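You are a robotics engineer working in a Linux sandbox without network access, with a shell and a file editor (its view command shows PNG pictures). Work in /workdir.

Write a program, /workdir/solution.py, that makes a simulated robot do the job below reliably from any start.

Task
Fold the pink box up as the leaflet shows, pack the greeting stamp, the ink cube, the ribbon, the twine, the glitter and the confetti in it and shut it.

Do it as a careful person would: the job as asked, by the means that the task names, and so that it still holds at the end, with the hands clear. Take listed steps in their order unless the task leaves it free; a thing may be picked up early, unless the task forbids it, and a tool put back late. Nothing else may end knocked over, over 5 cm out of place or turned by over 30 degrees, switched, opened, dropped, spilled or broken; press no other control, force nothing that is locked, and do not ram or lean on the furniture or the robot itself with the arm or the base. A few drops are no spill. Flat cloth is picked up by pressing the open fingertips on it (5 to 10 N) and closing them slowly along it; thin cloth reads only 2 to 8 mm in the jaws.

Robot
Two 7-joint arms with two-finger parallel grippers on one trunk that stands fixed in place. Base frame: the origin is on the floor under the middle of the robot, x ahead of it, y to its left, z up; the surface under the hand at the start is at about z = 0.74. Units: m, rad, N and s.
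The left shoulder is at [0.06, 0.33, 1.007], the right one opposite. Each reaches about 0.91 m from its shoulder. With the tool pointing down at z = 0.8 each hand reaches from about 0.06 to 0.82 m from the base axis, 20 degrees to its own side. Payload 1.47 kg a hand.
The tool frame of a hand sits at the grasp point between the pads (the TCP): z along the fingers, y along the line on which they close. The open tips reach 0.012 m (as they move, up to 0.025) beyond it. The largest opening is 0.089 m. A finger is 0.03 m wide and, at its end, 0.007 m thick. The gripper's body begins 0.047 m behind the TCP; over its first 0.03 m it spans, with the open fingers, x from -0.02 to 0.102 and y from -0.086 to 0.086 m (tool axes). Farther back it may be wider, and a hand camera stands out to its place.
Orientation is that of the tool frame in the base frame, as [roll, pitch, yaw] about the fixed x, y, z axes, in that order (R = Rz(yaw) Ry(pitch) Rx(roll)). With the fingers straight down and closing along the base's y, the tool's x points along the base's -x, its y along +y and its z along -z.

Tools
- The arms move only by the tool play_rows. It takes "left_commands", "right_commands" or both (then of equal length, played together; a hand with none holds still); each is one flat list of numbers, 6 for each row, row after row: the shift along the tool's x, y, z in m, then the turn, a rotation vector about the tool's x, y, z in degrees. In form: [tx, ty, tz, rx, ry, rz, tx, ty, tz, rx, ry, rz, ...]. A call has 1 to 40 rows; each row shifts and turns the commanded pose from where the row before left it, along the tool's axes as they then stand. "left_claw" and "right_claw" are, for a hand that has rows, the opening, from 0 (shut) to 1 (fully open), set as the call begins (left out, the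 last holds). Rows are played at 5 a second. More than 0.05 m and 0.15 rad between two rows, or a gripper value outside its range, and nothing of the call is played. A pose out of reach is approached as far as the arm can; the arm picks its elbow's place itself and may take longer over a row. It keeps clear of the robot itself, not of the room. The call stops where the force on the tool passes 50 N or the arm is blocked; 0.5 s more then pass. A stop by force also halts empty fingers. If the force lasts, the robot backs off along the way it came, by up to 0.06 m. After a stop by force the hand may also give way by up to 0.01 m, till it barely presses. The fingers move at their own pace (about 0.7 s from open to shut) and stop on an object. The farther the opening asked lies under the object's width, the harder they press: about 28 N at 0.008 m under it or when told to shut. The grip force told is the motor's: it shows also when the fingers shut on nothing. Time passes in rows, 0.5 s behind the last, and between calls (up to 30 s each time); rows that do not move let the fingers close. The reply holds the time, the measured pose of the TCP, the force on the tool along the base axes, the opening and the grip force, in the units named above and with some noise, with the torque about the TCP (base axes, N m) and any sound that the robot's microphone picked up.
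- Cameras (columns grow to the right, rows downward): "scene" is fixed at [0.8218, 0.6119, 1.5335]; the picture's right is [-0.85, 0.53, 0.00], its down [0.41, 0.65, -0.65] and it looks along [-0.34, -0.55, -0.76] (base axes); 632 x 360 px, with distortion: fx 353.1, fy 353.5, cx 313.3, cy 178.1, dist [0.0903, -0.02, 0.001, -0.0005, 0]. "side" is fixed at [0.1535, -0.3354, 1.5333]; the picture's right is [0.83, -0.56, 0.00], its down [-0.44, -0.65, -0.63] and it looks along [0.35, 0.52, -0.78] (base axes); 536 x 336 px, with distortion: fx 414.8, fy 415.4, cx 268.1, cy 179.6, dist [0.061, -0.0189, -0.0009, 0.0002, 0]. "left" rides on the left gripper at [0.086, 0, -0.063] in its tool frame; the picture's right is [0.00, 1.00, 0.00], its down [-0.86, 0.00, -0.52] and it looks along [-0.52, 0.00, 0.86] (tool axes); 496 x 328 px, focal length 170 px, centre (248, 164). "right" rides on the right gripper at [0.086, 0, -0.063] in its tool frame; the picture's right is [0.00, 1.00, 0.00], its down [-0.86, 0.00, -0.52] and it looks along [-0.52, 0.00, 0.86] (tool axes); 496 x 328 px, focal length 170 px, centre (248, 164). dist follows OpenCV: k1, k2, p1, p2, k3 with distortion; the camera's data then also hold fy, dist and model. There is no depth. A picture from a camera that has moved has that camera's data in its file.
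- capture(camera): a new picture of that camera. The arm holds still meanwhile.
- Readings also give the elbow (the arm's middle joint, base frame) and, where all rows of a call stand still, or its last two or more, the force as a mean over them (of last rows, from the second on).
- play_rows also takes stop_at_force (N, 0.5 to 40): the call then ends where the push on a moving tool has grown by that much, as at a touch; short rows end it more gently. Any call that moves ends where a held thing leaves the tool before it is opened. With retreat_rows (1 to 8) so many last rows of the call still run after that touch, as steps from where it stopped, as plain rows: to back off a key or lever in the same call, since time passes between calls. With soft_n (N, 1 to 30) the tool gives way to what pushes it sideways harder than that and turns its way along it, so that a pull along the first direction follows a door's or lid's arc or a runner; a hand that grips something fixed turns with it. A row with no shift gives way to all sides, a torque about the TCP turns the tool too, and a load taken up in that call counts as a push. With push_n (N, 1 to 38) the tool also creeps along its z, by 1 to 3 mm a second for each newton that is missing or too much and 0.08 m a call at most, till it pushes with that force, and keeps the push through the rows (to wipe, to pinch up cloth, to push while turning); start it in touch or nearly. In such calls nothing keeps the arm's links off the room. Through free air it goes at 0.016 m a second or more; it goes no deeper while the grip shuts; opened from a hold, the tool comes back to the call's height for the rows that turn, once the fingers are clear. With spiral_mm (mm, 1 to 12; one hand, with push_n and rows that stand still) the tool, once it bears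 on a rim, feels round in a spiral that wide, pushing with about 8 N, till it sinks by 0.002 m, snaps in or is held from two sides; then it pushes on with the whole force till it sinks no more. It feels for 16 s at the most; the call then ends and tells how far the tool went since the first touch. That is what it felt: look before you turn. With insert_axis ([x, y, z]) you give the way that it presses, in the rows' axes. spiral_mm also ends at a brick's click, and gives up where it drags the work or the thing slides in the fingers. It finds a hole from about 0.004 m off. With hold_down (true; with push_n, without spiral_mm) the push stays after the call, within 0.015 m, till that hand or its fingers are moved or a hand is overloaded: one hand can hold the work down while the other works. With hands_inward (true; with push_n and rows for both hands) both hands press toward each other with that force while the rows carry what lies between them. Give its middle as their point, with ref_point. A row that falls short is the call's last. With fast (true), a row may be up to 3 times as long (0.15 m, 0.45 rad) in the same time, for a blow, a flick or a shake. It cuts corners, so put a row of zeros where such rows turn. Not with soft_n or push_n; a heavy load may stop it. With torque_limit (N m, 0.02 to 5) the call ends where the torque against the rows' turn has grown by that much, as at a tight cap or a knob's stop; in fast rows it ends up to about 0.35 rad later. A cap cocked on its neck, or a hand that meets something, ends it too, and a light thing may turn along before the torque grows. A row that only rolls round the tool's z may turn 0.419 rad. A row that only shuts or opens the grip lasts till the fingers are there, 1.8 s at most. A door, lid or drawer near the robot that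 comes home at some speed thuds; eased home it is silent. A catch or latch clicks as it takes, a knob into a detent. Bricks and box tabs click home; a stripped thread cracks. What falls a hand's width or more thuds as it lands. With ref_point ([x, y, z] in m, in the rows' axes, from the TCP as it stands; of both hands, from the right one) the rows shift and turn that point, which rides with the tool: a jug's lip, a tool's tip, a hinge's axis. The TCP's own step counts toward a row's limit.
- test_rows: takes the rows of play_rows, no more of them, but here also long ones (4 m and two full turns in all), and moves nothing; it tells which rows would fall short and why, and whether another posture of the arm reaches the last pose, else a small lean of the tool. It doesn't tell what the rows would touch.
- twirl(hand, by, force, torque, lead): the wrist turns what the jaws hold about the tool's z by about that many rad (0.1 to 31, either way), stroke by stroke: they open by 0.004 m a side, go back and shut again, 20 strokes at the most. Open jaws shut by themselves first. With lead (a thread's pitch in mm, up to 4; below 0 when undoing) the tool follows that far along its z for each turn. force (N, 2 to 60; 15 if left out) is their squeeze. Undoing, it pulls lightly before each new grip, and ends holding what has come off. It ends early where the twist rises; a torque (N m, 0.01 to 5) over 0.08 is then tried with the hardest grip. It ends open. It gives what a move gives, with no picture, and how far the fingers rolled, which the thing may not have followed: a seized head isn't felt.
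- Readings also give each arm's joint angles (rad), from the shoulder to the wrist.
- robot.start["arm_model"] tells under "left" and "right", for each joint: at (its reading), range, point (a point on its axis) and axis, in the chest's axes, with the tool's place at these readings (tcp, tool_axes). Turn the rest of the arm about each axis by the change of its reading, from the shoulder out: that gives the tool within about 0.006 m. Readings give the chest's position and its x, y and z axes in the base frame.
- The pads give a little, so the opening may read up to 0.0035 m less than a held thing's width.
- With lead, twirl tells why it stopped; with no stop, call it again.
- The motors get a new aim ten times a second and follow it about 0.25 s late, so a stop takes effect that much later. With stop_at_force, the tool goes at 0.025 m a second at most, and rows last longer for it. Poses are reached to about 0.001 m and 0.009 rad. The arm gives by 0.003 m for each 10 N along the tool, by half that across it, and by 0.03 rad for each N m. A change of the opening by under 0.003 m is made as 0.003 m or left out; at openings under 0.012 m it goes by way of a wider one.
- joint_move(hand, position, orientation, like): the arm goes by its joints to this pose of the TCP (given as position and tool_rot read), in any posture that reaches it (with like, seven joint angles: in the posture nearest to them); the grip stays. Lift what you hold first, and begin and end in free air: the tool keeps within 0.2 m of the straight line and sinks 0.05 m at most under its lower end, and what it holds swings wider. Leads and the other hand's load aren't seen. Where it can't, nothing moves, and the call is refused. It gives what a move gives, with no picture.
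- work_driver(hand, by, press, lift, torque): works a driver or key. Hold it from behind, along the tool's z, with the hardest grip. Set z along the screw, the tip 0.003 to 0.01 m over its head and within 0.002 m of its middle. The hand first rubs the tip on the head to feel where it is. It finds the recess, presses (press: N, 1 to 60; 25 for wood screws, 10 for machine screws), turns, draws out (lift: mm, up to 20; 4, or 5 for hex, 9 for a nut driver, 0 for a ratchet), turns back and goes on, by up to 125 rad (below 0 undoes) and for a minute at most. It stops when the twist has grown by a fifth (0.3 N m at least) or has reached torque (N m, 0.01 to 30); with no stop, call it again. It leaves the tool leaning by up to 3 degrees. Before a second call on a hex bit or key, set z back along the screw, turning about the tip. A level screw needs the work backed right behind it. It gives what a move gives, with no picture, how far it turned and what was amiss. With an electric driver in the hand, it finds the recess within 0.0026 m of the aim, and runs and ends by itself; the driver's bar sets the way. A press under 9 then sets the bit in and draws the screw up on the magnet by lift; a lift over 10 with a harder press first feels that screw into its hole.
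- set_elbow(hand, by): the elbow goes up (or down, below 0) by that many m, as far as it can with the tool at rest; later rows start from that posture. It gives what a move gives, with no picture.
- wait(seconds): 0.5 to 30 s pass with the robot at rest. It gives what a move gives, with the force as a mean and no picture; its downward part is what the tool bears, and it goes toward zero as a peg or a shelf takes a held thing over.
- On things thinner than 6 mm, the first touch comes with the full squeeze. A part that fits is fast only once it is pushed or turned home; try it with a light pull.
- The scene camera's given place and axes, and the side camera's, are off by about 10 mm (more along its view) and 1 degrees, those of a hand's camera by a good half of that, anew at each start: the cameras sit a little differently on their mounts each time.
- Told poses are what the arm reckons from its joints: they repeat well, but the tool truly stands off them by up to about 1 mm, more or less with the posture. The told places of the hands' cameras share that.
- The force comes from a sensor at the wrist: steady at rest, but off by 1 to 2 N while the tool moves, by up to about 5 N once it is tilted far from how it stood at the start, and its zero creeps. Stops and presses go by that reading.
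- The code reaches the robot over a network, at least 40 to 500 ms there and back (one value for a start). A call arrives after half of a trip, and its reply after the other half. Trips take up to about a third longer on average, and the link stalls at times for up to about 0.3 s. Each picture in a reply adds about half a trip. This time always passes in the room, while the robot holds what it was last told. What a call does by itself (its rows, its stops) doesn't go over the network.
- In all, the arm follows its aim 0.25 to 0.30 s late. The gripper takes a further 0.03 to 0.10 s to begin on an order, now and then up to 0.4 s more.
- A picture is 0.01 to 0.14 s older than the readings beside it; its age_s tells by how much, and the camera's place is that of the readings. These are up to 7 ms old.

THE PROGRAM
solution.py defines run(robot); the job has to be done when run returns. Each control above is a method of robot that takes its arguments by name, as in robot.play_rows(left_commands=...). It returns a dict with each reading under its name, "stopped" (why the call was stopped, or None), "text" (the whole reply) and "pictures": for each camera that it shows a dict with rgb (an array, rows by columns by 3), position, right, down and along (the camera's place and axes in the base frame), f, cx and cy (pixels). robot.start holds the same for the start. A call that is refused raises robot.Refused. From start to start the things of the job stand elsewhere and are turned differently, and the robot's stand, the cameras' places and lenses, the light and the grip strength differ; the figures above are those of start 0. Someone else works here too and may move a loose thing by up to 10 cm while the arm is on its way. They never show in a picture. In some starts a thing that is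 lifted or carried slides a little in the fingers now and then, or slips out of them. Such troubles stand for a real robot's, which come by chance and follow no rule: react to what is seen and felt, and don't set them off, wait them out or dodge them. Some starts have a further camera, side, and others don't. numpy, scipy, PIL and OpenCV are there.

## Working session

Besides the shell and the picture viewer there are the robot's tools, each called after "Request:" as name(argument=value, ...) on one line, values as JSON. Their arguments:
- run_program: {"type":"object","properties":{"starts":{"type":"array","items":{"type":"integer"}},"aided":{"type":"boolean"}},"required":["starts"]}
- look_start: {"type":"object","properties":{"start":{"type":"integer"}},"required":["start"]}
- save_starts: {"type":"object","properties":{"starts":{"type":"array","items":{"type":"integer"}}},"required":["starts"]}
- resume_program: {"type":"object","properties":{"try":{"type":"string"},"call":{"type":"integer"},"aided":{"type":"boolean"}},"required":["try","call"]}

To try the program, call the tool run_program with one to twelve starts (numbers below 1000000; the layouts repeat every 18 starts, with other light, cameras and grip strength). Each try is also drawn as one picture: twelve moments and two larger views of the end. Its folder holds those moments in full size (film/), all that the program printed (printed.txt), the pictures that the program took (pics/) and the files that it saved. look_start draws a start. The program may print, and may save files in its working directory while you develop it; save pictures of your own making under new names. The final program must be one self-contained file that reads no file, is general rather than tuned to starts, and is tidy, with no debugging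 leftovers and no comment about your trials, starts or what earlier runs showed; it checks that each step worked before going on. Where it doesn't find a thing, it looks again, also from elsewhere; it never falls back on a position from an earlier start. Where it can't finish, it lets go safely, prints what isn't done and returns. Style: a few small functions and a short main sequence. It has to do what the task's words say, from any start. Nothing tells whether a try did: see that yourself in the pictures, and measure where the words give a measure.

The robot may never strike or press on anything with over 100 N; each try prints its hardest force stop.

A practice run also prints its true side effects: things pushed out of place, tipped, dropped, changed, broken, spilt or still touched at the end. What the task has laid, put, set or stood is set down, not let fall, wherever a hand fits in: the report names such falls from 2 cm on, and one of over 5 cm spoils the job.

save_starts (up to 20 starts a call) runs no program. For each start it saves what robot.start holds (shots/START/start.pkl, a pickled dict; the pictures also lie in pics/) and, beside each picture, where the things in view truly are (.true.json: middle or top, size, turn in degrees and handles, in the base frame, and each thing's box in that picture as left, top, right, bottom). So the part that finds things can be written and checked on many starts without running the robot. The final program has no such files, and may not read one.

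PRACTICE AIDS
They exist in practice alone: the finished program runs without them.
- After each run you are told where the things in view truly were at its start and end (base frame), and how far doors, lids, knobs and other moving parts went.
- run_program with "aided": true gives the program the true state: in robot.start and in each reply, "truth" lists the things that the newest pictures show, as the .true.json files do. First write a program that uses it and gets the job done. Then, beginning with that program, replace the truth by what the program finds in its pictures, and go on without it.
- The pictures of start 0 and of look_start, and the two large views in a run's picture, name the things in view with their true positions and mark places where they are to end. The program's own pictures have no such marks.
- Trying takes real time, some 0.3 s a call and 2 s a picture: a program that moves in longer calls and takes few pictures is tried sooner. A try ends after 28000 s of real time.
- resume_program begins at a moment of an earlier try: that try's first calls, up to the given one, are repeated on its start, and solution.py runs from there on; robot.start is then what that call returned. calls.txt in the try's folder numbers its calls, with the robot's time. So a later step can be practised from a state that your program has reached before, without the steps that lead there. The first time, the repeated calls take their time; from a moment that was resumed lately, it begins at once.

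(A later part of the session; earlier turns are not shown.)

```bash
cd /workdir; ls; ls src; wc -l src/*; cat src/a_geom.py src/b_model.py
```

```text
d1.py
e1.py
f1.py
f2.py
f3.py
f4.py
f5.py
f6.py
lg.sh
lib0.py
lib1.py
lib2.py
log.txt
m.py
mm.py
mock.py
off.py
pics
runs
shots
show.py
solution.py
src
start0
t1.py
t2.py
t3.py
t4.py
t5.py
t6.py
t7.py
tab.py
tab2.py
top.py
v
vis.py
a_geom.py
b_model.py
c_sight.py
d_rig.py
e_place.py
   75 src/a_geom.py
   63 src/b_model.py
  183 src/c_sight.py
  197 src/d_rig.py
  159 src/e_place.py
  677 total
"""Fold the pink mailer box, pack the six craft supplies in it and shut the lid.

Lengths are in mm, angles in degrees. The box frame has its origin on the table under the middle of
the box's base, x towards its right side and y towards its lid.
"""
import re
from itertools import product

import cv2
import numpy as np
from scipy.spatial.transform import Rotation

X, Y, Z = np.eye(3)
LEFT, RIGHT = HANDS = ('left', 'right')
SIGN = {LEFT: -1, RIGHT: 1}
SHOULDER = {LEFT: np.array([60, 330, 1007.]), RIGHT: np.array([60, -330, 1007.])}
TABLE_Z = 740
FULL_OPENING = 88.8


class Failed(Exception):
    """A step that could not be done."""


# ---------------------------------------------------------------- geometry

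def sin(a):
    return np.sin(np.radians(a))


def cos(a):
    return np.cos(np.radians(a))


def wrap(a):
    return (a + 180) % 360 - 180


def heading(v):
    return np.degrees(np.arctan2(v[1], v[0]))


def rot(axis, a):
    return Rotation.from_rotvec(np.asarray(axis) * np.radians(a)).as_matrix()


def tool(camera, lean=0, towards=0):
    """Fingers down, the camera on the side `camera`, the wrist leaning `towards` a heading."""
    return rot([-sin(towards), cos(towards), 0], lean) @ rot(Z, camera) @ np.diag([1., -1, -1])


def tip_length(opening):
    """How far the fingertips reach beyond the TCP."""
    return np.sqrt(55 ** 2 - (opening / 2 - 8.9) ** 2) - 30


def tip_at(point, R, opening=0, finger=None, along=0):
    """The pose with the fingertips' middle at point, or the pad edge of the finger on that side."""
    side = 0 if finger is None else np.sign(R[:, 1] @ finger)
    return np.asarray(point, float) - R @ [along, side * opening / 2, tip_length(opening)], R


def shifted(pose, by):
    return pose[0] + by, pose[1]


def backed(pose, by):
    return pose[0] - by * pose[1][:, 2], pose[1]


def turned(pose, pivot, axis, a):
    Q = rot(axis, a)
    return pivot + Q @ (pose[0] - pivot), Q @ pose[1]


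# ---------------------------------------------------------------- the box

def mirrored(outline):
    return [(-x, y) for x, y in outline]


def strip(half0, y0, half1, y1):
    return [(-half0, y0), (half0, y0), (half1, y1), (-half1, y1)]


def blank_panels():
    """name: (parent, outward direction, the hinge's distance from the middle, flat outline)."""
    panels = {
        'base': (None, Y, 0, strip(101.5, -66.6, 101.5, 66.6)),
        'front wall': ('base', -Y, 66.6, strip(102, -66.6, 102, -113.8)),
        'wall top': ('front wall', -Y, 113.8, strip(98.5, -113.8, 98.5, -120.4)),
        'inner wall': ('wall top', -Y, 120.4, strip(98.5, -120.4, 96, -165)),
        'back wall': ('base', Y, 66.6, strip(102, 66.6, 102, 113.7)),
        'lid': ('back wall', Y, 113.7, strip(97.5, 113.7, 97.5, 236.6)),
        'flap': ('lid', Y, 236.6, strip(92, 236.6, 80.5, 275.2))}
    right = {
        'side': [(101.5, -63.3), (149, -63.3), (149, 63.3), (101.5, 63.3)],
        'front ear': [(104, -63.3), (146.7, -63.3), (146.7, -103), (137, -122.3), (104, -122.3)],
        'back ear': [(104, 63.3), (146.7, 63.3), (146.7, 97.5), (137, 117.5), (104, 117.5)],
        'wing': [(97.5, 119), (110, 124.5), (120, 134.6), (135.7, 161), (135.7, 215.5), (97.5, 230.5)],
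        'tab': [(37, -165), (75, -165), (70, -168), (42, -168)]}
    for hand, s in SIGN.items():
        hinges = {'side': ('base', s * X, 101.5), 'front ear': (hand + ' side', -Y, 63.3),
                  'back ear': (hand + ' side', Y, 63.3), 'wing': ('lid', s * X, 97.5),
                  'tab': ('inner wall', -Y, 165)}
        for part, outline in right.items():
            panels[f'{hand} {part}'] = hinges[part] + (outline if s > 0 else mirrored(outline),)
    return panels


def rim_points(outline, spacing=15):
    corners = np.array(outline, float)
    return np.vstack([np.linspace(p, q, int(np.linalg.norm(q - p) / spacing) + 1, endpoint=False)
                      for p, q in zip(corners, np.roll(corners, -1, 0))])


PANELS = blank_panels()
SLABS = {name: np.vstack([np.insert(rim_points(panel[3]), 2, z, 1) for z in (0, 3)])
         for name, panel in PANELS.items()}
BACK_HINGE = np.array([0, 66.6, 0])
PLACE = ['x', 'y', 'yaw']


def box_frame(box):
    return np.array([box['x'], box['y'], TABLE_Z]), rot(Z, box['yaw'])


def box_slabs(box):
    """Points on each panel, in the base frame. `box` holds its place and its hinges' angles."""
    origin, B = box_frame(box)
    t, R = turned((np.zeros(3), np.eye(3)), BACK_HINGE, X, -box['back wall'] * box['on lid'])
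    placed = {None: (origin + B @ t, B @ R)}
    for name, (parent, out, distance, _) in PANELS.items():
        t, R = turned((np.zeros(3), np.eye(3)), out * distance + 1.5 * Z, (out[1], -out[0], 0), box[name])
        placed[name] = placed[parent][0] + placed[parent][1] @ t, placed[parent][1] @ R
    return [placed[name][0] + SLABS[name] @ placed[name][1].T for name in PANELS]
```

```bash
cd /workdir; cat src/c_sight.py src/d_rig.py
```

```text
# ---------------------------------------------------------------- sight

GRID_CORNER = np.array([100, -500])


def table_grid():
    """Points of the table's plane, 5 mm apart."""
    return np.insert(np.indices((180, 240)).transpose(1, 2, 0) * 5. + GRID_CORNER, 2, TABLE_Z, 2)


def grid_cell(points):
    return np.clip(np.round((points[..., :2] - GRID_CORNER) / 5), 0, [179, 239]).astype(np.int32)


def commonest(colours):
    """The most frequent yellowish colour: that of the table."""
    counts, *edges = np.histogram2d(*colours.reshape(-1, 2).T, bins=50, range=[(-0.4, 0.1), (0.17, 0.67)])
    peak = np.unravel_index(cv2.GaussianBlur(counts, (0, 0), 1.5).argmax(), counts.shape)
    return np.array([edge[i] + 0.005 for edge, i in zip(edges, peak)], np.float32)


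class View:
    """A picture, sorted into pink card, background and what may hide either."""

    def __init__(self, camera, picture, table=None):
        self.camera, self.rgb = camera, picture['rgb']
        self.position = np.array(picture['position']) * 1000
        self.axes = np.array([picture[k] for k in ('right', 'down', 'along')]).T
        self.focal = np.array([picture['f'], picture.get('fy', picture['f'])])
        self.centre = np.array([picture['cx'], picture['cy']])
        self.dist = np.array(picture.get('dist', np.zeros(5)), float)
        rgb = cv2.GaussianBlur(self.rgb.astype(np.float32), (0, 0), 0.7) + 3
        r, g, b = np.log(rgb).transpose(2, 0, 1)
        colour, self.bright = np.dstack([r + b - 2 * g, g - b]), rgb.max(2)
        self.table = commonest(self.sample(colour, table_grid()[40:120, :220], {})) if table is None else table
        self.magenta, yellow = (colour - self.table).transpose(2, 0, 1)
        self.blue = -yellow - 0.65 * self.magenta  # zero for wood, pink card and any blend of the two
        self.pink = np.clip((self.magenta - 0.13) / 0.25, 0, 1)
        other = ((self.blue > 0.1) & (self.magenta < 0.28)) | (self.bright < 48) | (self.bright > 256)
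        other = cv2.morphologyEx(other.astype(np.uint8), cv2.MORPH_OPEN, np.ones((3, 3)))
        self.known = 1 - cv2.dilate(other, np.ones((7, 7))).astype(np.float32)

    def placed(self, mounts):
        """The camera's place and axes, corrected for how it sits on its mount."""
        error = [mounts.get((self.camera, i), 0) for i in range(6)]
        return self.position + self.axes @ error[:3], self.axes @ rot(error[3:], 1)

    def project(self, points, mounts):
        """Pixels of base-frame points, and which of them lie before the camera."""
        position, axes = self.placed(mounts)
        q = (points - position) @ axes
        xy = q[..., :2] / np.maximum(q[..., 2:], 15)
        r2 = np.minimum((xy ** 2).sum(-1, keepdims=True), 2)
        return xy * (1 + self.dist[0] * r2 + self.dist[1] * r2 ** 2) * self.focal + self.centre, q[..., 2] > 15

    def on_plane(self, pixels, height, mounts):
        """Where the pixels' rays meet the level plane that high above the table."""
        position, axes = self.placed(mounts)
        xy = ((pixels - self.centre) / self.focal).reshape(-1, 1, 2)
        rays = np.insert(cv2.undistortPoints(xy, np.eye(3), self.dist)[:, 0], 2, 1, 1) @ axes.T
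        return position + rays * (TABLE_Z + height - position[2]) / np.minimum(rays[:, 2:], -0.05)

    def sample(self, image, points, mounts):
        """The image's values at a grid of base-frame points; 0 outside the picture."""
        pixels, ahead = self.project(points, mounts)
        pixels[~ahead] = -10
        return cv2.remap(image.astype(np.float32), pixels.astype(np.float32), None, cv2.INTER_LINEAR)

    def silhouette(self, slabs, mounts, scale=4):
        h, w = self.pink.shape
        pixels, ahead = self.project(np.vstack(slabs), mounts)
        pixels = np.round(((pixels + 0.5) * scale - 0.5) * 16).astype(np.int32)
        canvas = np.zeros((h * scale, w * scale), np.uint8)
        cuts = np.cumsum([len(s) for s in slabs])[:-1]
        for points, seen in zip(np.split(pixels, cuts), np.split(ahead, cuts)):
            if seen.sum() > 2:
                cv2.fillConvexPoly(canvas, cv2.convexHull(points[seen]), 255, shift=4)
        return cv2.resize(canvas, (w, h), interpolation=cv2.INTER_AREA).astype(np.float32) / 255


def blurred(image, sigma):
    step = max(1, int(sigma / 1.5))
    small = cv2.resize(image, None, fx=1 / step, fy=1 / step, interpolation=cv2.INTER_AREA)
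    return cv2.GaussianBlur(small, (0, 0), sigma / step).ravel()


def largest_patch(mask):
    mask = cv2.morphologyEx(mask.astype(np.uint8), cv2.MORPH_OPEN, np.ones((3, 3)))
    count, labels, stats, _ = cv2.connectedComponentsWithStats(mask)
    return (labels == 1 + stats[1:, cv2.CC_STAT_AREA].argmax()).astype(np.uint8) if count > 1 else mask


def misfit(views, box):
    """The share of the box's outline region that the pictures contradict."""
    slabs, wrong, area = box_slabs(box), 0, 1
    for view in views:
        drawn = view.silhouette(slabs, box, 1)
        near = cv2.dilate(drawn, np.ones((41, 41))) * view.known
        wrong += (np.abs(drawn - view.pink) * near).sum()
        area += (np.maximum(drawn, view.pink) * near).sum()
    return wrong / area if area > 1500 else 1


def fit(views, box, spreads, blurs=(6, 3, 1.5, 1.5)):
    """Adjust the entries of `box` named in `spreads`, so that its outline matches the pictures."""
    box, keys = dict(box), list(spreads)
    start, prior = np.array([box.get(k, 0) for k in keys], float), 1 / np.array(list(spreads.values())) ** 2
    steps = [(1 if k[1] < 3 else 0.25) if isinstance(k, tuple) else {'x': 1, 'y': 1, 'yaw': 0.5}.get(k, 2)
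             for k in keys]
    values = start.copy()
    for sigma in blurs:
        H, g = np.diag(prior), prior * (start - values)
        nudged = [{**box, k: v + s} for k, v, s in zip(keys, values, steps)]
        slabs = box_slabs(box)
        moved = [slabs if isinstance(k, tuple) else box_slabs(b) for k, b in zip(keys, nudged)]
        for view in views:
            drawn = view.silhouette(slabs, box)
            error = blurred((view.pink - drawn) * view.known, sigma)
            J = np.zeros((len(keys), len(error)))
            for i, k in enumerate(keys):
                if not isinstance(k, tuple) or k[0] == view.camera:
                    J[i] = blurred((view.silhouette(moved[i], nudged[i]) - drawn) * view.known, sigma) / steps[i]
            weight = 1 / (1 + (error / 0.15) ** 2) ** (1 if sigma > 2 else 2)
            H += (J * weight) @ J.T
            g += (J * weight) @ error
        values += np.linalg.solve(H, g)
        box.update(zip(keys, values))
    return box


def search(views, box, turns):
    """Lay the box over the largest pink patch, trying it turned by each of `turns`."""
    view = max(views, key=lambda v: (v.pink * v.known).sum())

    def middle(mask):
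        m = cv2.moments(mask)
        return view.on_plane(np.array([m['m10'], m['m01']]) / max(m['m00'], 1), 0, box)[0]

    seen = middle(largest_patch((view.pink > 0.5) * view.known))
    tries = []
    for turn in turns:
        guess = {**box, 'x': seen[0], 'y': seen[1], 'yaw': box['yaw'] + turn}
        for _ in range(4):
            shift = seen - middle(view.silhouette(box_slabs(guess), guess, 1) * view.known)
            guess.update(x=guess['x'] + shift[0], y=guess['y'] + shift[1])
        tries.append(guess)
    best = sorted(tries, key=lambda b: misfit(views, b))[:3]
    loose = {'x': 100, 'y': 100, 'yaw': 30}
    return min((fit(views, b, loose, (12, 12, 6, 6, 3)) for b in best), key=lambda b: misfit(views, b))


class Table:
    """Where the table's front edge runs, and how far each place is from the board and the leaflet."""

    def __init__(self, views, box):
        grid = table_grid()

        def votes(test):
            return sum(v.sample(test(v) & (v.bright > 48), grid, box) > 0.5 for v in views)

        taken = np.zeros(grid.shape[:2], np.uint8)
        board = largest_patch(votes(lambda v: (v.blue > 0.27) & (v.magenta < 0.2)) >= 2)
        if board.any():
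            cv2.fillConvexPoly(board, cv2.boxPoints(cv2.minAreaRect(cv2.findNonZero(board))).round().astype(int), 1)
        for slab in box_slabs(box):
            cv2.fillConvexPoly(taken, cv2.convexHull(grid_cell(slab)[:, ::-1].copy()), 1)
        wood = votes(lambda v: (v.magenta < 0.06) & (v.blue < 0.1))
        tall = (wood == 0) & (grid[..., 0] > 600) & (cv2.dilate(taken | board, np.ones((5, 5))) == 0)
        tall = cv2.morphologyEx(tall.astype(np.uint8), cv2.MORPH_OPEN, np.ones((5, 5)))
        self.to_board, self.to_tall = (5 * np.minimum(cv2.distanceTransform(1 - m, cv2.DIST_L2, 5), 99)
                                       for m in (board, tall))
        self.board = grid[board > 0].mean(0) if board.any() else None
        colours = np.hstack([v.sample(np.log(v.rgb + 8.), grid[:80, 80:200], box) for v in views])
        colours = np.ma.masked_less(colours, 2)
        steps = np.ma.median(np.abs(colours[4:] - colours[:-4]).sum(2), 1).filled(0)
        self.edge = grid[2 + steps.argmax(), 0, 0]

    def room(self, points):
        """Distances of the points from the board, from anything tall and from the table's edge."""
        i, j = np.moveaxis(grid_cell(points), -1, 0)
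        return self.to_board[i, j], self.to_tall[i, j], points[..., 0] - self.edge


# ---------------------------------------------------------------- the arms

POSTURE = {LEFT: [-0.5, -0.3, 0.4, 2.2, 0.1, 1.1], RIGHT: [0, 0.5, 0.9, 1.7, -0.4, 1.2]}


def wrist_angle(hand, pose):
    """The camera's heading from the arm's own; the wrist can't turn through 180."""
    return wrap(heading(pose[1][:, 0]) - heading(pose[0] - SHOULDER[hand]))


def turn_between(R, Q):
    return Rotation.from_matrix(R.T @ Q).as_rotvec()


def in_rows(start, waypoints, step):
    """Cut the way into rows. Each waypoint holds a pose for every moving hand."""
    rows, before = [], np.zeros((len(start), 3))
    for goal in waypoints:
        shifts = np.array([q - p for (p, _), (q, _) in zip(start, goal)])
        turns = np.array([turn_between(R, Q) for (_, R), (_, Q) in zip(start, goal)])
        lengths, speeds = np.linalg.norm(shifts, axis=1), np.linalg.norm(before, axis=1)
        count = int(max(lengths.max() / step, np.linalg.norm(turns, axis=1).max() / 0.145) - 1e-6) + 1
        if ((speeds > 14) & ((before * shifts).sum(1) < 0.7 * speeds * lengths)).any():
            rows.append(start)  # a pause, so that the corner isn't cut
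        rows += [[(p + shift * i / count, R @ Rotation.from_rotvec(turn * i / count).as_matrix())
                  for (p, R), shift, turn in zip(start, shifts, turns)] for i in range(1, count + 1)]
        start, before = goal, shifts / count
    return rows


class Rig:
    """The robot, moved in the box frame, and what is known of the box."""

    def __init__(self, robot):
        self.robot, self.last = robot, robot.start
        self.box = dict.fromkeys([*PANELS, *PLACE, 'on lid'], 0)
        self.table, self.colours, self.pressing, self.clicks = None, {}, {}, 0
        self.aim = {hand: self.measured(hand) for hand in HANDS}

    def measured(self, hand):
        return (np.array(self.last[hand + '_position']) * 1000,
                Rotation.from_euler('xyz', self.last[hand + '_tool_rot']).as_matrix())

    def local(self, pose):
        origin, B = box_frame(self.box)
        return B.T @ (pose[0] - origin), B.T @ pose[1]

    def world(self, pose):
        origin, B = box_frame(self.box)
        return origin + B @ pose[0], B @ pose[1]

    def pose(self, hand):
        return self.local(self.aim[hand])

    def opening(self, hand):
        return self.last[hand + '_grip_width'] * 1000

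    def force(self, hand):
        return box_frame(self.box)[1].T @ self.last[hand + '_force']

    def call(self, name, **arguments):
        try:
            self.last = getattr(self.robot, name)(**arguments)
        except self.robot.Refused as refusal:
            raise Failed(f'a move was refused ({refusal})') from None
        heard = re.search('heard:.*', self.last['text'])
        self.clicks += heard[0].count('click') if heard else 0

    def play(self, hands, rows, openings, options):
        for i, hand in enumerate(hands):
            numbers = []
            for q, Q in (row[i] for row in rows):
                p, R = self.aim[hand]
                numbers += [*(R.T @ (q - p) / 1000), *np.degrees(turn_between(R, Q))]
                self.aim[hand] = q, Q
            options = {**options, hand + '_commands': [float(n) for n in numbers]}
            if openings.get(hand) is not None:
                options[hand + '_claw'] = float(np.clip(openings[hand] / FULL_OPENING, 0, 1))
        self.call('play_rows', **options)
        if self.last['stopped']:
            self.aim.update({hand: self.measured(hand) for hand in hands})
        return self.last['stopped']

    def move(self, ways, openings=None, step=45, **options):
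        """Take the hands through their lists of poses together. Tells whether a touch ended it."""
        hands, length = list(ways), max(len(way) for way in ways.values())
        waypoints = [[self.world(way[min(i, len(way) - 1)]) for way in ways.values()] for i in range(length)]
        rows = in_rows([self.aim[hand] for hand in hands], waypoints, step)
        while rows:
            stopped = self.play(hands, rows[:40], openings or {}, options)
            if not stopped:
                rows = rows[40:]
            elif 'left the tool' in stopped:
                done = int(re.search(r'row (\d+)', stopped)[1])
                rows = in_rows([self.aim[hand] for hand in hands], rows[min(done, len(rows) - 1):], step)
            elif 'stop_at_force' in options:
                return True
            else:
                raise Failed(f'a move was stopped ({stopped})')
        for hand in hands:
            if np.linalg.norm(self.measured(hand)[0] - self.aim[hand][0]) > 35:
                self.aim[hand] = self.measured(hand)
                raise Failed(f'the {hand} hand did not get where it should')
        return False

    def go(self, hand, way, opening=None, **options):
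        return self.move({hand: way}, {hand: opening}, **options)

    def nudge(self, hand, by, opening=None, rows=2, **options):
        way = [shifted(self.pose(hand), by * (i + 1) / rows) for i in range(rows)]
        return self.go(hand, way, opening, **options)

    def grip(self, hand, opening):
        self.nudge(hand, 0 * Z, opening, 3)

    def dwell(self, seconds):
        self.call('wait', seconds=seconds)

    def travel(self, goals, openings=None):
        """Through free air: up to the goal's height, then across, the wrist turning the way it can."""
        ways = {}
        for hand, (q, Q) in goals.items():
            p, R = self.pose(hand)
            ends = self.aim[hand], self.world((q, Q))
            turn = wrist_angle(hand, ends[1]) - wrist_angle(hand, ends[0]) + wrap(
                heading(ends[1][0] - SHOULDER[hand]) - heading(ends[0][0] - SHOULDER[hand]))
            top = max(p[2], q[2])
            p, over = np.array([*p[:2], top]), np.array([*q[:2], top])
            ways[hand] = [(p, R), ((p + over) / 2, tool(heading(R[:, 0]) + turn / 2)), (over, Q), (q, Q)]
            if abs(turn) < 120:
                del ways[hand][1]
        self.move(ways, openings)
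        self.aim.update({hand: self.measured(hand) for hand in goals})

    def jump(self, hand, pose, posture=None):
        """Go by the joints, to set the elbow and the wrist anew."""
        p, R = self.world(pose)
        like = [*(posture or POSTURE[hand]), -SIGN[hand] * np.radians(wrist_angle(hand, (p, R)))]
        self.call('joint_move', hand=hand, position=(p / 1000).tolist(), like=[float(q) for q in like],
                  orientation=Rotation.from_matrix(R).as_euler('xyz').tolist())
        self.aim[hand] = self.measured(hand)

    def touch(self, hand, pose, force=2):
        """Go down towards pose until the hand meets something; how far above pose that is."""
        if not self.go(hand, [pose], step=1.5, stop_at_force=force):
            raise Failed(f'the {hand} hand found nothing under it')
        return self.pose(hand)[0][2] - pose[0][2]

    def bear_down(self, hand, force=28):
        """Hold down what the fingers touch. The arm gives outwards under load, so it aims inwards."""
        inwards = (self.local((SHOULDER[hand], np.eye(3)))[0] - self.pose(hand)[0]) * [1, 1, 0]
        self.pressing[hand] = (inwards * (2 / np.linalg.norm(inwards) + 0.009) - 12.6 * Z) * force / 28
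        self.nudge(hand, self.pressing[hand], rows=3)
        self.nudge(hand, 0 * Z, rows=3, push_n=force, hold_down=True,
                   insert_axis=(self.pose(hand)[1].T @ -Z).tolist())

    def let_up(self, hand, opening=None):
        if hand in self.pressing:
            self.nudge(hand, 3 * Z - self.pressing.pop(hand), rows=3)
        if opening:
            self.grip(hand, opening)
        self.nudge(hand, 25 * Z)
        self.aim[hand] = self.measured(hand)
        self.nudge(hand, 60 * Z)

    def view(self, camera):
        view = View(camera, self.robot.capture(camera=camera)['pictures'][camera], self.colours.get(camera))
        self.colours[camera] = view.table
        return view

    def look(self, hands, angles=None):
        """Update the box's place, and those hinges for which `angles` lists possible values.

        Tells how far the box was from where it was thought to be.
        """
        angles = angles or {}
        before, spreads = self.box, {'x': 5, 'y': 5, 'yaw': 2, **dict.fromkeys(angles, 8)}
        views = [self.view(hand) for hand in hands]
        for wide in (False, True):
            box = search(views, before, (-20, 0, 20)) if wide else before
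            for name, values in angles.items():
                box = min(({**box, name: a} for a in values), key=lambda b: misfit(views, b))
            box = fit(views, box, spreads, (6, 6, 3, 3, 1.5, 1.5))
            if misfit(views, box) < 0.1:
                self.box = box
                return np.hypot(box['x'] - before['x'], box['y'] - before['y']) + 2 * abs(box['yaw'] - before['yaw'])
        raise Failed('the box does not look as it should')

    def approach(self, goals, openings=None, angles=None):
        """Travel to poses over the box and look from there; follow the box if it has been moved."""
        for _ in range(4):
            self.travel(goals, openings)
            if self.look(list(goals), angles) < 10:
                return
        raise Failed('the box keeps moving')
```

```bash
cd /workdir; cat src/e_place.py; cat off.py
```

```text
# ---------------------------------------------------------------- finding the blank and making room for it

SURVEY = [{LEFT: (400, 300, 1120, 200), RIGHT: (400, -50, 1100, 180)},
          {LEFT: (450, 220, 1000, 270), RIGHT: (500, -150, 1000, 90)},
          {LEFT: (550, 320, 1020, 0), RIGHT: (520, 0, 1020, 0)},
          {LEFT: (500, 400, 1070, 80), RIGHT: (480, 60, 960, -80)}]
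MOUNTS = {(hand, i): 6 if i < 3 else 0.6 for hand in HANDS for i in range(6)}
MIDDLE = np.array([0, 45, 0])

# What a stage needs: the place that suits the arms, the front line that must lie on the table, and
# the right half of the outline that the card and the fingers sweep.
FOLDING = (462, 187, -86), -105, [(105, -185), (175, -125), (175, 120), (145, 220), (90, 290), (0, 290)]
ON_LID = (393, 187, -86), 40, [(115, -75), (115, 60), (165, 170), (165, 220), (150, 315), (0, 325)]
PACKING = (405, 180, -86), -78, [(115, -75), (115, 120), (110, 280), (0, 290)]


def survey_poses(rig, station):
    return {hand: rig.local((np.array(at[:3], float), tool(at[3]))) for hand, at in SURVEY[station].items()}


def survey(rig):
    """Find the blank and its surroundings, and how the cameras sit on the hands."""
    for hand, pose in survey_poses(rig, 0).items():
        rig.jump(hand, pose)
    for _ in range(3):
        views = []
        for station in range(len(SURVEY)):
            rig.travel(survey_poses(rig, station))
            views += [rig.view(hand) for hand in HANDS]
        box = search(views[:2], rig.box, range(0, 360, 20))
        box = fit(views, box, {'x': 50, 'y': 50, 'yaw': 10, **MOUNTS}, (6, 6, 3, 3, 1.5, 1.5, 1.5))
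        if misfit(views, box) < 0.05:
            rig.box, rig.table = {**box, 'yaw': wrap(box['yaw'] + 86) - 86}, Table(views, box)
            return
    raise Failed('the flat box was not found')


def on_table(places, points):
    """Box-frame points in the base frame, for any array of places (x, y, yaw)."""
    x, y, yaw = np.moveaxis(np.asarray(places, float)[..., None], -2, 0)
    u, v = np.asarray(points, float).T[:2]
    return np.stack([x + u * cos(yaw) - v * sin(yaw), y + u * sin(yaw) + v * cos(yaw)], -1)


def place_of(box):
    return np.array([box[k] for k in PLACE])


def place_cost(table, stage, places):
    ideal, front, half = stage
    board, tall, _ = table.room(on_table(places, rim_points(half + mirrored(half)[::-1])))
    edge = table.room(on_table(places, [(-102, front), (102, front)]))[2]
    cramped = np.maximum(10 - np.minimum(board, tall), 0).max(-1) + np.maximum(-edge, 0).max(-1)
    return (((places - np.array(ideal)) / [30, 25, 7]) ** 2).sum(-1) + 4 * cramped


def best_place(table, stage):
    places = np.array(list(product(range(330, 520, 5), range(150, 320, 5), range(-94, -68, 2))))
    return places[place_cost(table, stage, places).argmin()]


def about(places, point):
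    """Places told by another point of the box instead of its origin."""
    return np.concatenate([on_table(places, [point])[..., 0, :], places[..., 2:]], -1)


def slide_way(start, ends, count):
    """Places along straight strokes, the blank turning about its middle."""
    start, ends = about(start, MIDDLE), about(ends, MIDDLE)
    return about(start + (ends - start)[..., None, :] * np.linspace(0, 1, count)[:, None], -MIDDLE)


def edge_grips():
    """Pairs of opposite points on the blank's edge, the left hand's first."""
    pairs = [((-149, y), (149, y)) for y in (20, -40)] + [((x, -165), (x, 275)) for x in (-15, 15)]
    return [np.array(pair[::order], float) for pair in pairs for order in (1, -1)]


def stance_suits(table, hand, grip, stance, way):
    """For each stroke, whether the hand can follow its point of the grip."""
    (mine, other), (side, lean) = grip[::-SIGN[hand]], stance
    out = (mine - other) / np.linalg.norm(mine - other)
    across = np.array([-out[1], out[0]])
    finger = on_table(way, [mine + out * a + across * b for a in (0, 22) for b in (-15, 15)])
    body = on_table(way, [mine + out * 55, mine + across * (side * 105 + lean), mine - across * side * 40])
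    wrists = on_table(way, [mine + out * 7 + across * 260 * sin(lean), other]) - SHOULDER[hand][:2]
    arm, neighbour = np.moveaxis(wrists, -2, 0)
    reach = np.linalg.norm(arm, axis=-1)
    nearest = arm * np.clip((arm * neighbour).sum(-1) / reach ** 2, 0, 1)[..., None]
    bearing = heading(np.moveaxis(arm, -1, 0))
    uncrossed = SIGN[hand] * wrap(heading(np.moveaxis(neighbour, -1, 0)) - bearing) > 0
    board, _, edge = table.room(finger)
    return ((board.min(-1) > 4) & (edge.min(-1) > 5) & (table.room(body)[1].min(-1) > 15)
            & (reach > 230) & (reach < 695) & (np.abs(wrap(way[..., 2] + heading(side * across) - bearing)) < 145)
            & uncrossed & (np.linalg.norm(neighbour - nearest, axis=-1) > 165)).all(-1)


def plan_stroke(table, start, goal):
    """The two-handed stroke that brings the blank nearest to goal: its end, grip and stances."""
    offsets = product(range(-120, 121, 20), range(-40, 201, 20), np.linspace(0, start[2] - goal[2], 13))
    ends = about(about(goal, MIDDLE) + np.array(list(offsets)), -MIDDLE)
    hull = cv2.convexHull(np.vstack(list(SLABS.values()))[:, :2].astype(np.float32))[:, 0]
    room = np.minimum(*table.room(on_table(slide_way(start, ends, 13), rim_points(hull, 30)))[:2]).min(-1)
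    ends = ends[(room >= np.minimum(room[:, :1] - 2, 15)).all(1)]
    ways, miss = slide_way(start, ends, 13), np.linalg.norm((ends - goal) * [1, 1, 8], axis=1)
    stances, best, least = [(side, lean) for lean in (0, 16, -16) for side in (1, -1)], None, np.inf
    for grip in edge_grips():
        suits = np.array([[stance_suits(table, hand, grip, s, ways) for s in stances] for hand in HANDS])
        misses = np.where(suits.any(1).all(0), miss, np.inf)
        if misses.min(initial=np.inf) < least - 1:
            least, i = misses.min(), misses.argmin()
            best = ends[i], grip, {hand: stances[k] for hand, k in zip(HANDS, suits[..., i].argmax(1))}
    if least > np.linalg.norm((start - goal) * [1, 1, 8]) - 5:
        raise Failed('there is no room to move the flat box')
    return best


def moved_to(rig, pose, place):
    """A box-frame pose, carried along as the box goes to another place."""
    origin, B = box_frame(dict(zip(PLACE, place)))
    return rig.local((origin + B @ pose[0], B @ pose[1]))


def slide_blank(rig, end, grip, stances):
    """Clamp the blank between the backs of the shut fingers and slide it over the table."""
    points = dict(zip(HANDS, np.insert(grip, 2, 0, 1)))
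    across = (points[RIGHT] - points[LEFT]) / np.linalg.norm(grip[1] - grip[0])

    def beside(hand, gap, z):
        out, (side, lean) = SIGN[hand] * across, stances[hand]
        R = tool(heading(out) + 90 * side, lean, heading(out) + 90)
        return tip_at(points[hand] + out * (gap + 7) + (z + 15 * sin(abs(lean))) * Z, R)

    rig.travel({hand: beside(hand, 7, 110) for hand in HANDS}, dict.fromkeys(HANDS, 0))
    if rig.look(HANDS) > 10:
        return
    rig.move({hand: [beside(hand, 7, z) for z in (110, 14, 7)] for hand in HANDS})
    floor = {hand: rig.touch(hand, beside(hand, 7, -4)) - 4.5 for hand in HANDS}
    rig.move({hand: [beside(hand, gap, floor[hand]) for gap in (7, -3)] for hand in HANDS}, step=5)
    start = place_of(rig.box)
    way = slide_way(start, end, int(np.abs((end - start) / [12, 12, 3]).max()) + 3)
    rig.move({hand: [moved_to(rig, beside(hand, -3, floor[hand]), p) for p in way] for hand in HANDS})
    rig.box.update(zip(PLACE, end))
    rig.move({hand: [beside(hand, 5, floor[hand] + 1), beside(hand, 5, 130)] for hand in HANDS})


def place_blank(rig):
    """Bring the blank to where both hands can work on it, its front towards the robot."""
    for _ in range(9):
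        goal, here = best_place(rig.table, FOLDING), place_of(rig.box)
        if place_cost(rig.table, FOLDING, here) < place_cost(rig.table, FOLDING, goal) + 1.5 or (
                np.abs(here - goal) < [6, 6, 2]).all():
            return
        slide_blank(rig, *plan_stroke(rig.table, here, goal))
        rig.travel(survey_poses(rig, 2))
        rig.look(HANDS)
    raise Failed('the flat box could not be moved into place')


"offline helpers"
import glob,json,time,pickle,os
exec(''.join(open(f).read() for f in sorted(glob.glob('/workdir/src/[a-e]_*.py'))))
np.set_printoptions(precision=1,suppress=True,linewidth=200)
def load(png,table=None):
    d=json.load(open(png[:-4]+'.json')); d['rgb']=cv2.imread(png)[:,:,::-1].copy()
    return View(png.split('_')[-1][:-4],d,table)
def flat(x=450,y=200,yaw=0): return {**{k:0 for k in PANELS},'on lid':0,'x':x,'y':y,'yaw':yaw}
def overlay(v,box,sc=1):
    im=cv2.resize(v.rgb,None,fx=sc,fy=sc,interpolation=cv2.INTER_CUBIC).astype(float); k=cv2.resize(v.known,None,fx=sc,fy=sc); im=im*(0.6+0.4*k[...,None])+(1-k[...,None])*[0,0,50]
    im=np.clip(im,0,255).astype(np.uint8).copy(); m=cv2.resize(v.silhouette(box_slabs(box),box),None,fx=sc,fy=sc)>0.5
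    cv2.drawContours(im,cv2.findContours(m.astype(np.uint8),cv2.RETR_LIST,cv2.CHAIN_APPROX_NONE)[0],-1,(0,255,0),1); return im
def sheet(ims,cols,name='v/a.png'):
    H,W=ims[0].shape[:2]; ims=[cv2.resize(i,(W,H)) for i in ims]
    while len(ims)%cols: ims.append(np.zeros((H,W,3),np.uint8))
    cv2.imwrite(name,np.vstack([np.hstack(ims[i:i+cols]) for i in range(0,len(ims),cols)])[:,:,::-1])
LAY=[(427,223,-42),(462,108,-55),(522,199,-72),(541,283,10),(463,192,-88),(544,278,-25),(600,201,-50),(485,143,-83),(400,178,-58),(427,138,-10),(386,184,-96),(514,93,-75),(608,210,14),(572,280,41),(537,252,-15),(464,157,-107),(478,109,98),(546,185,4)]
MOUNT=lambda cams:{(c,i):(6 if i<3 else 0.6)*(1 if c in HANDS else 2) for c in cams for i in range(6)}
```

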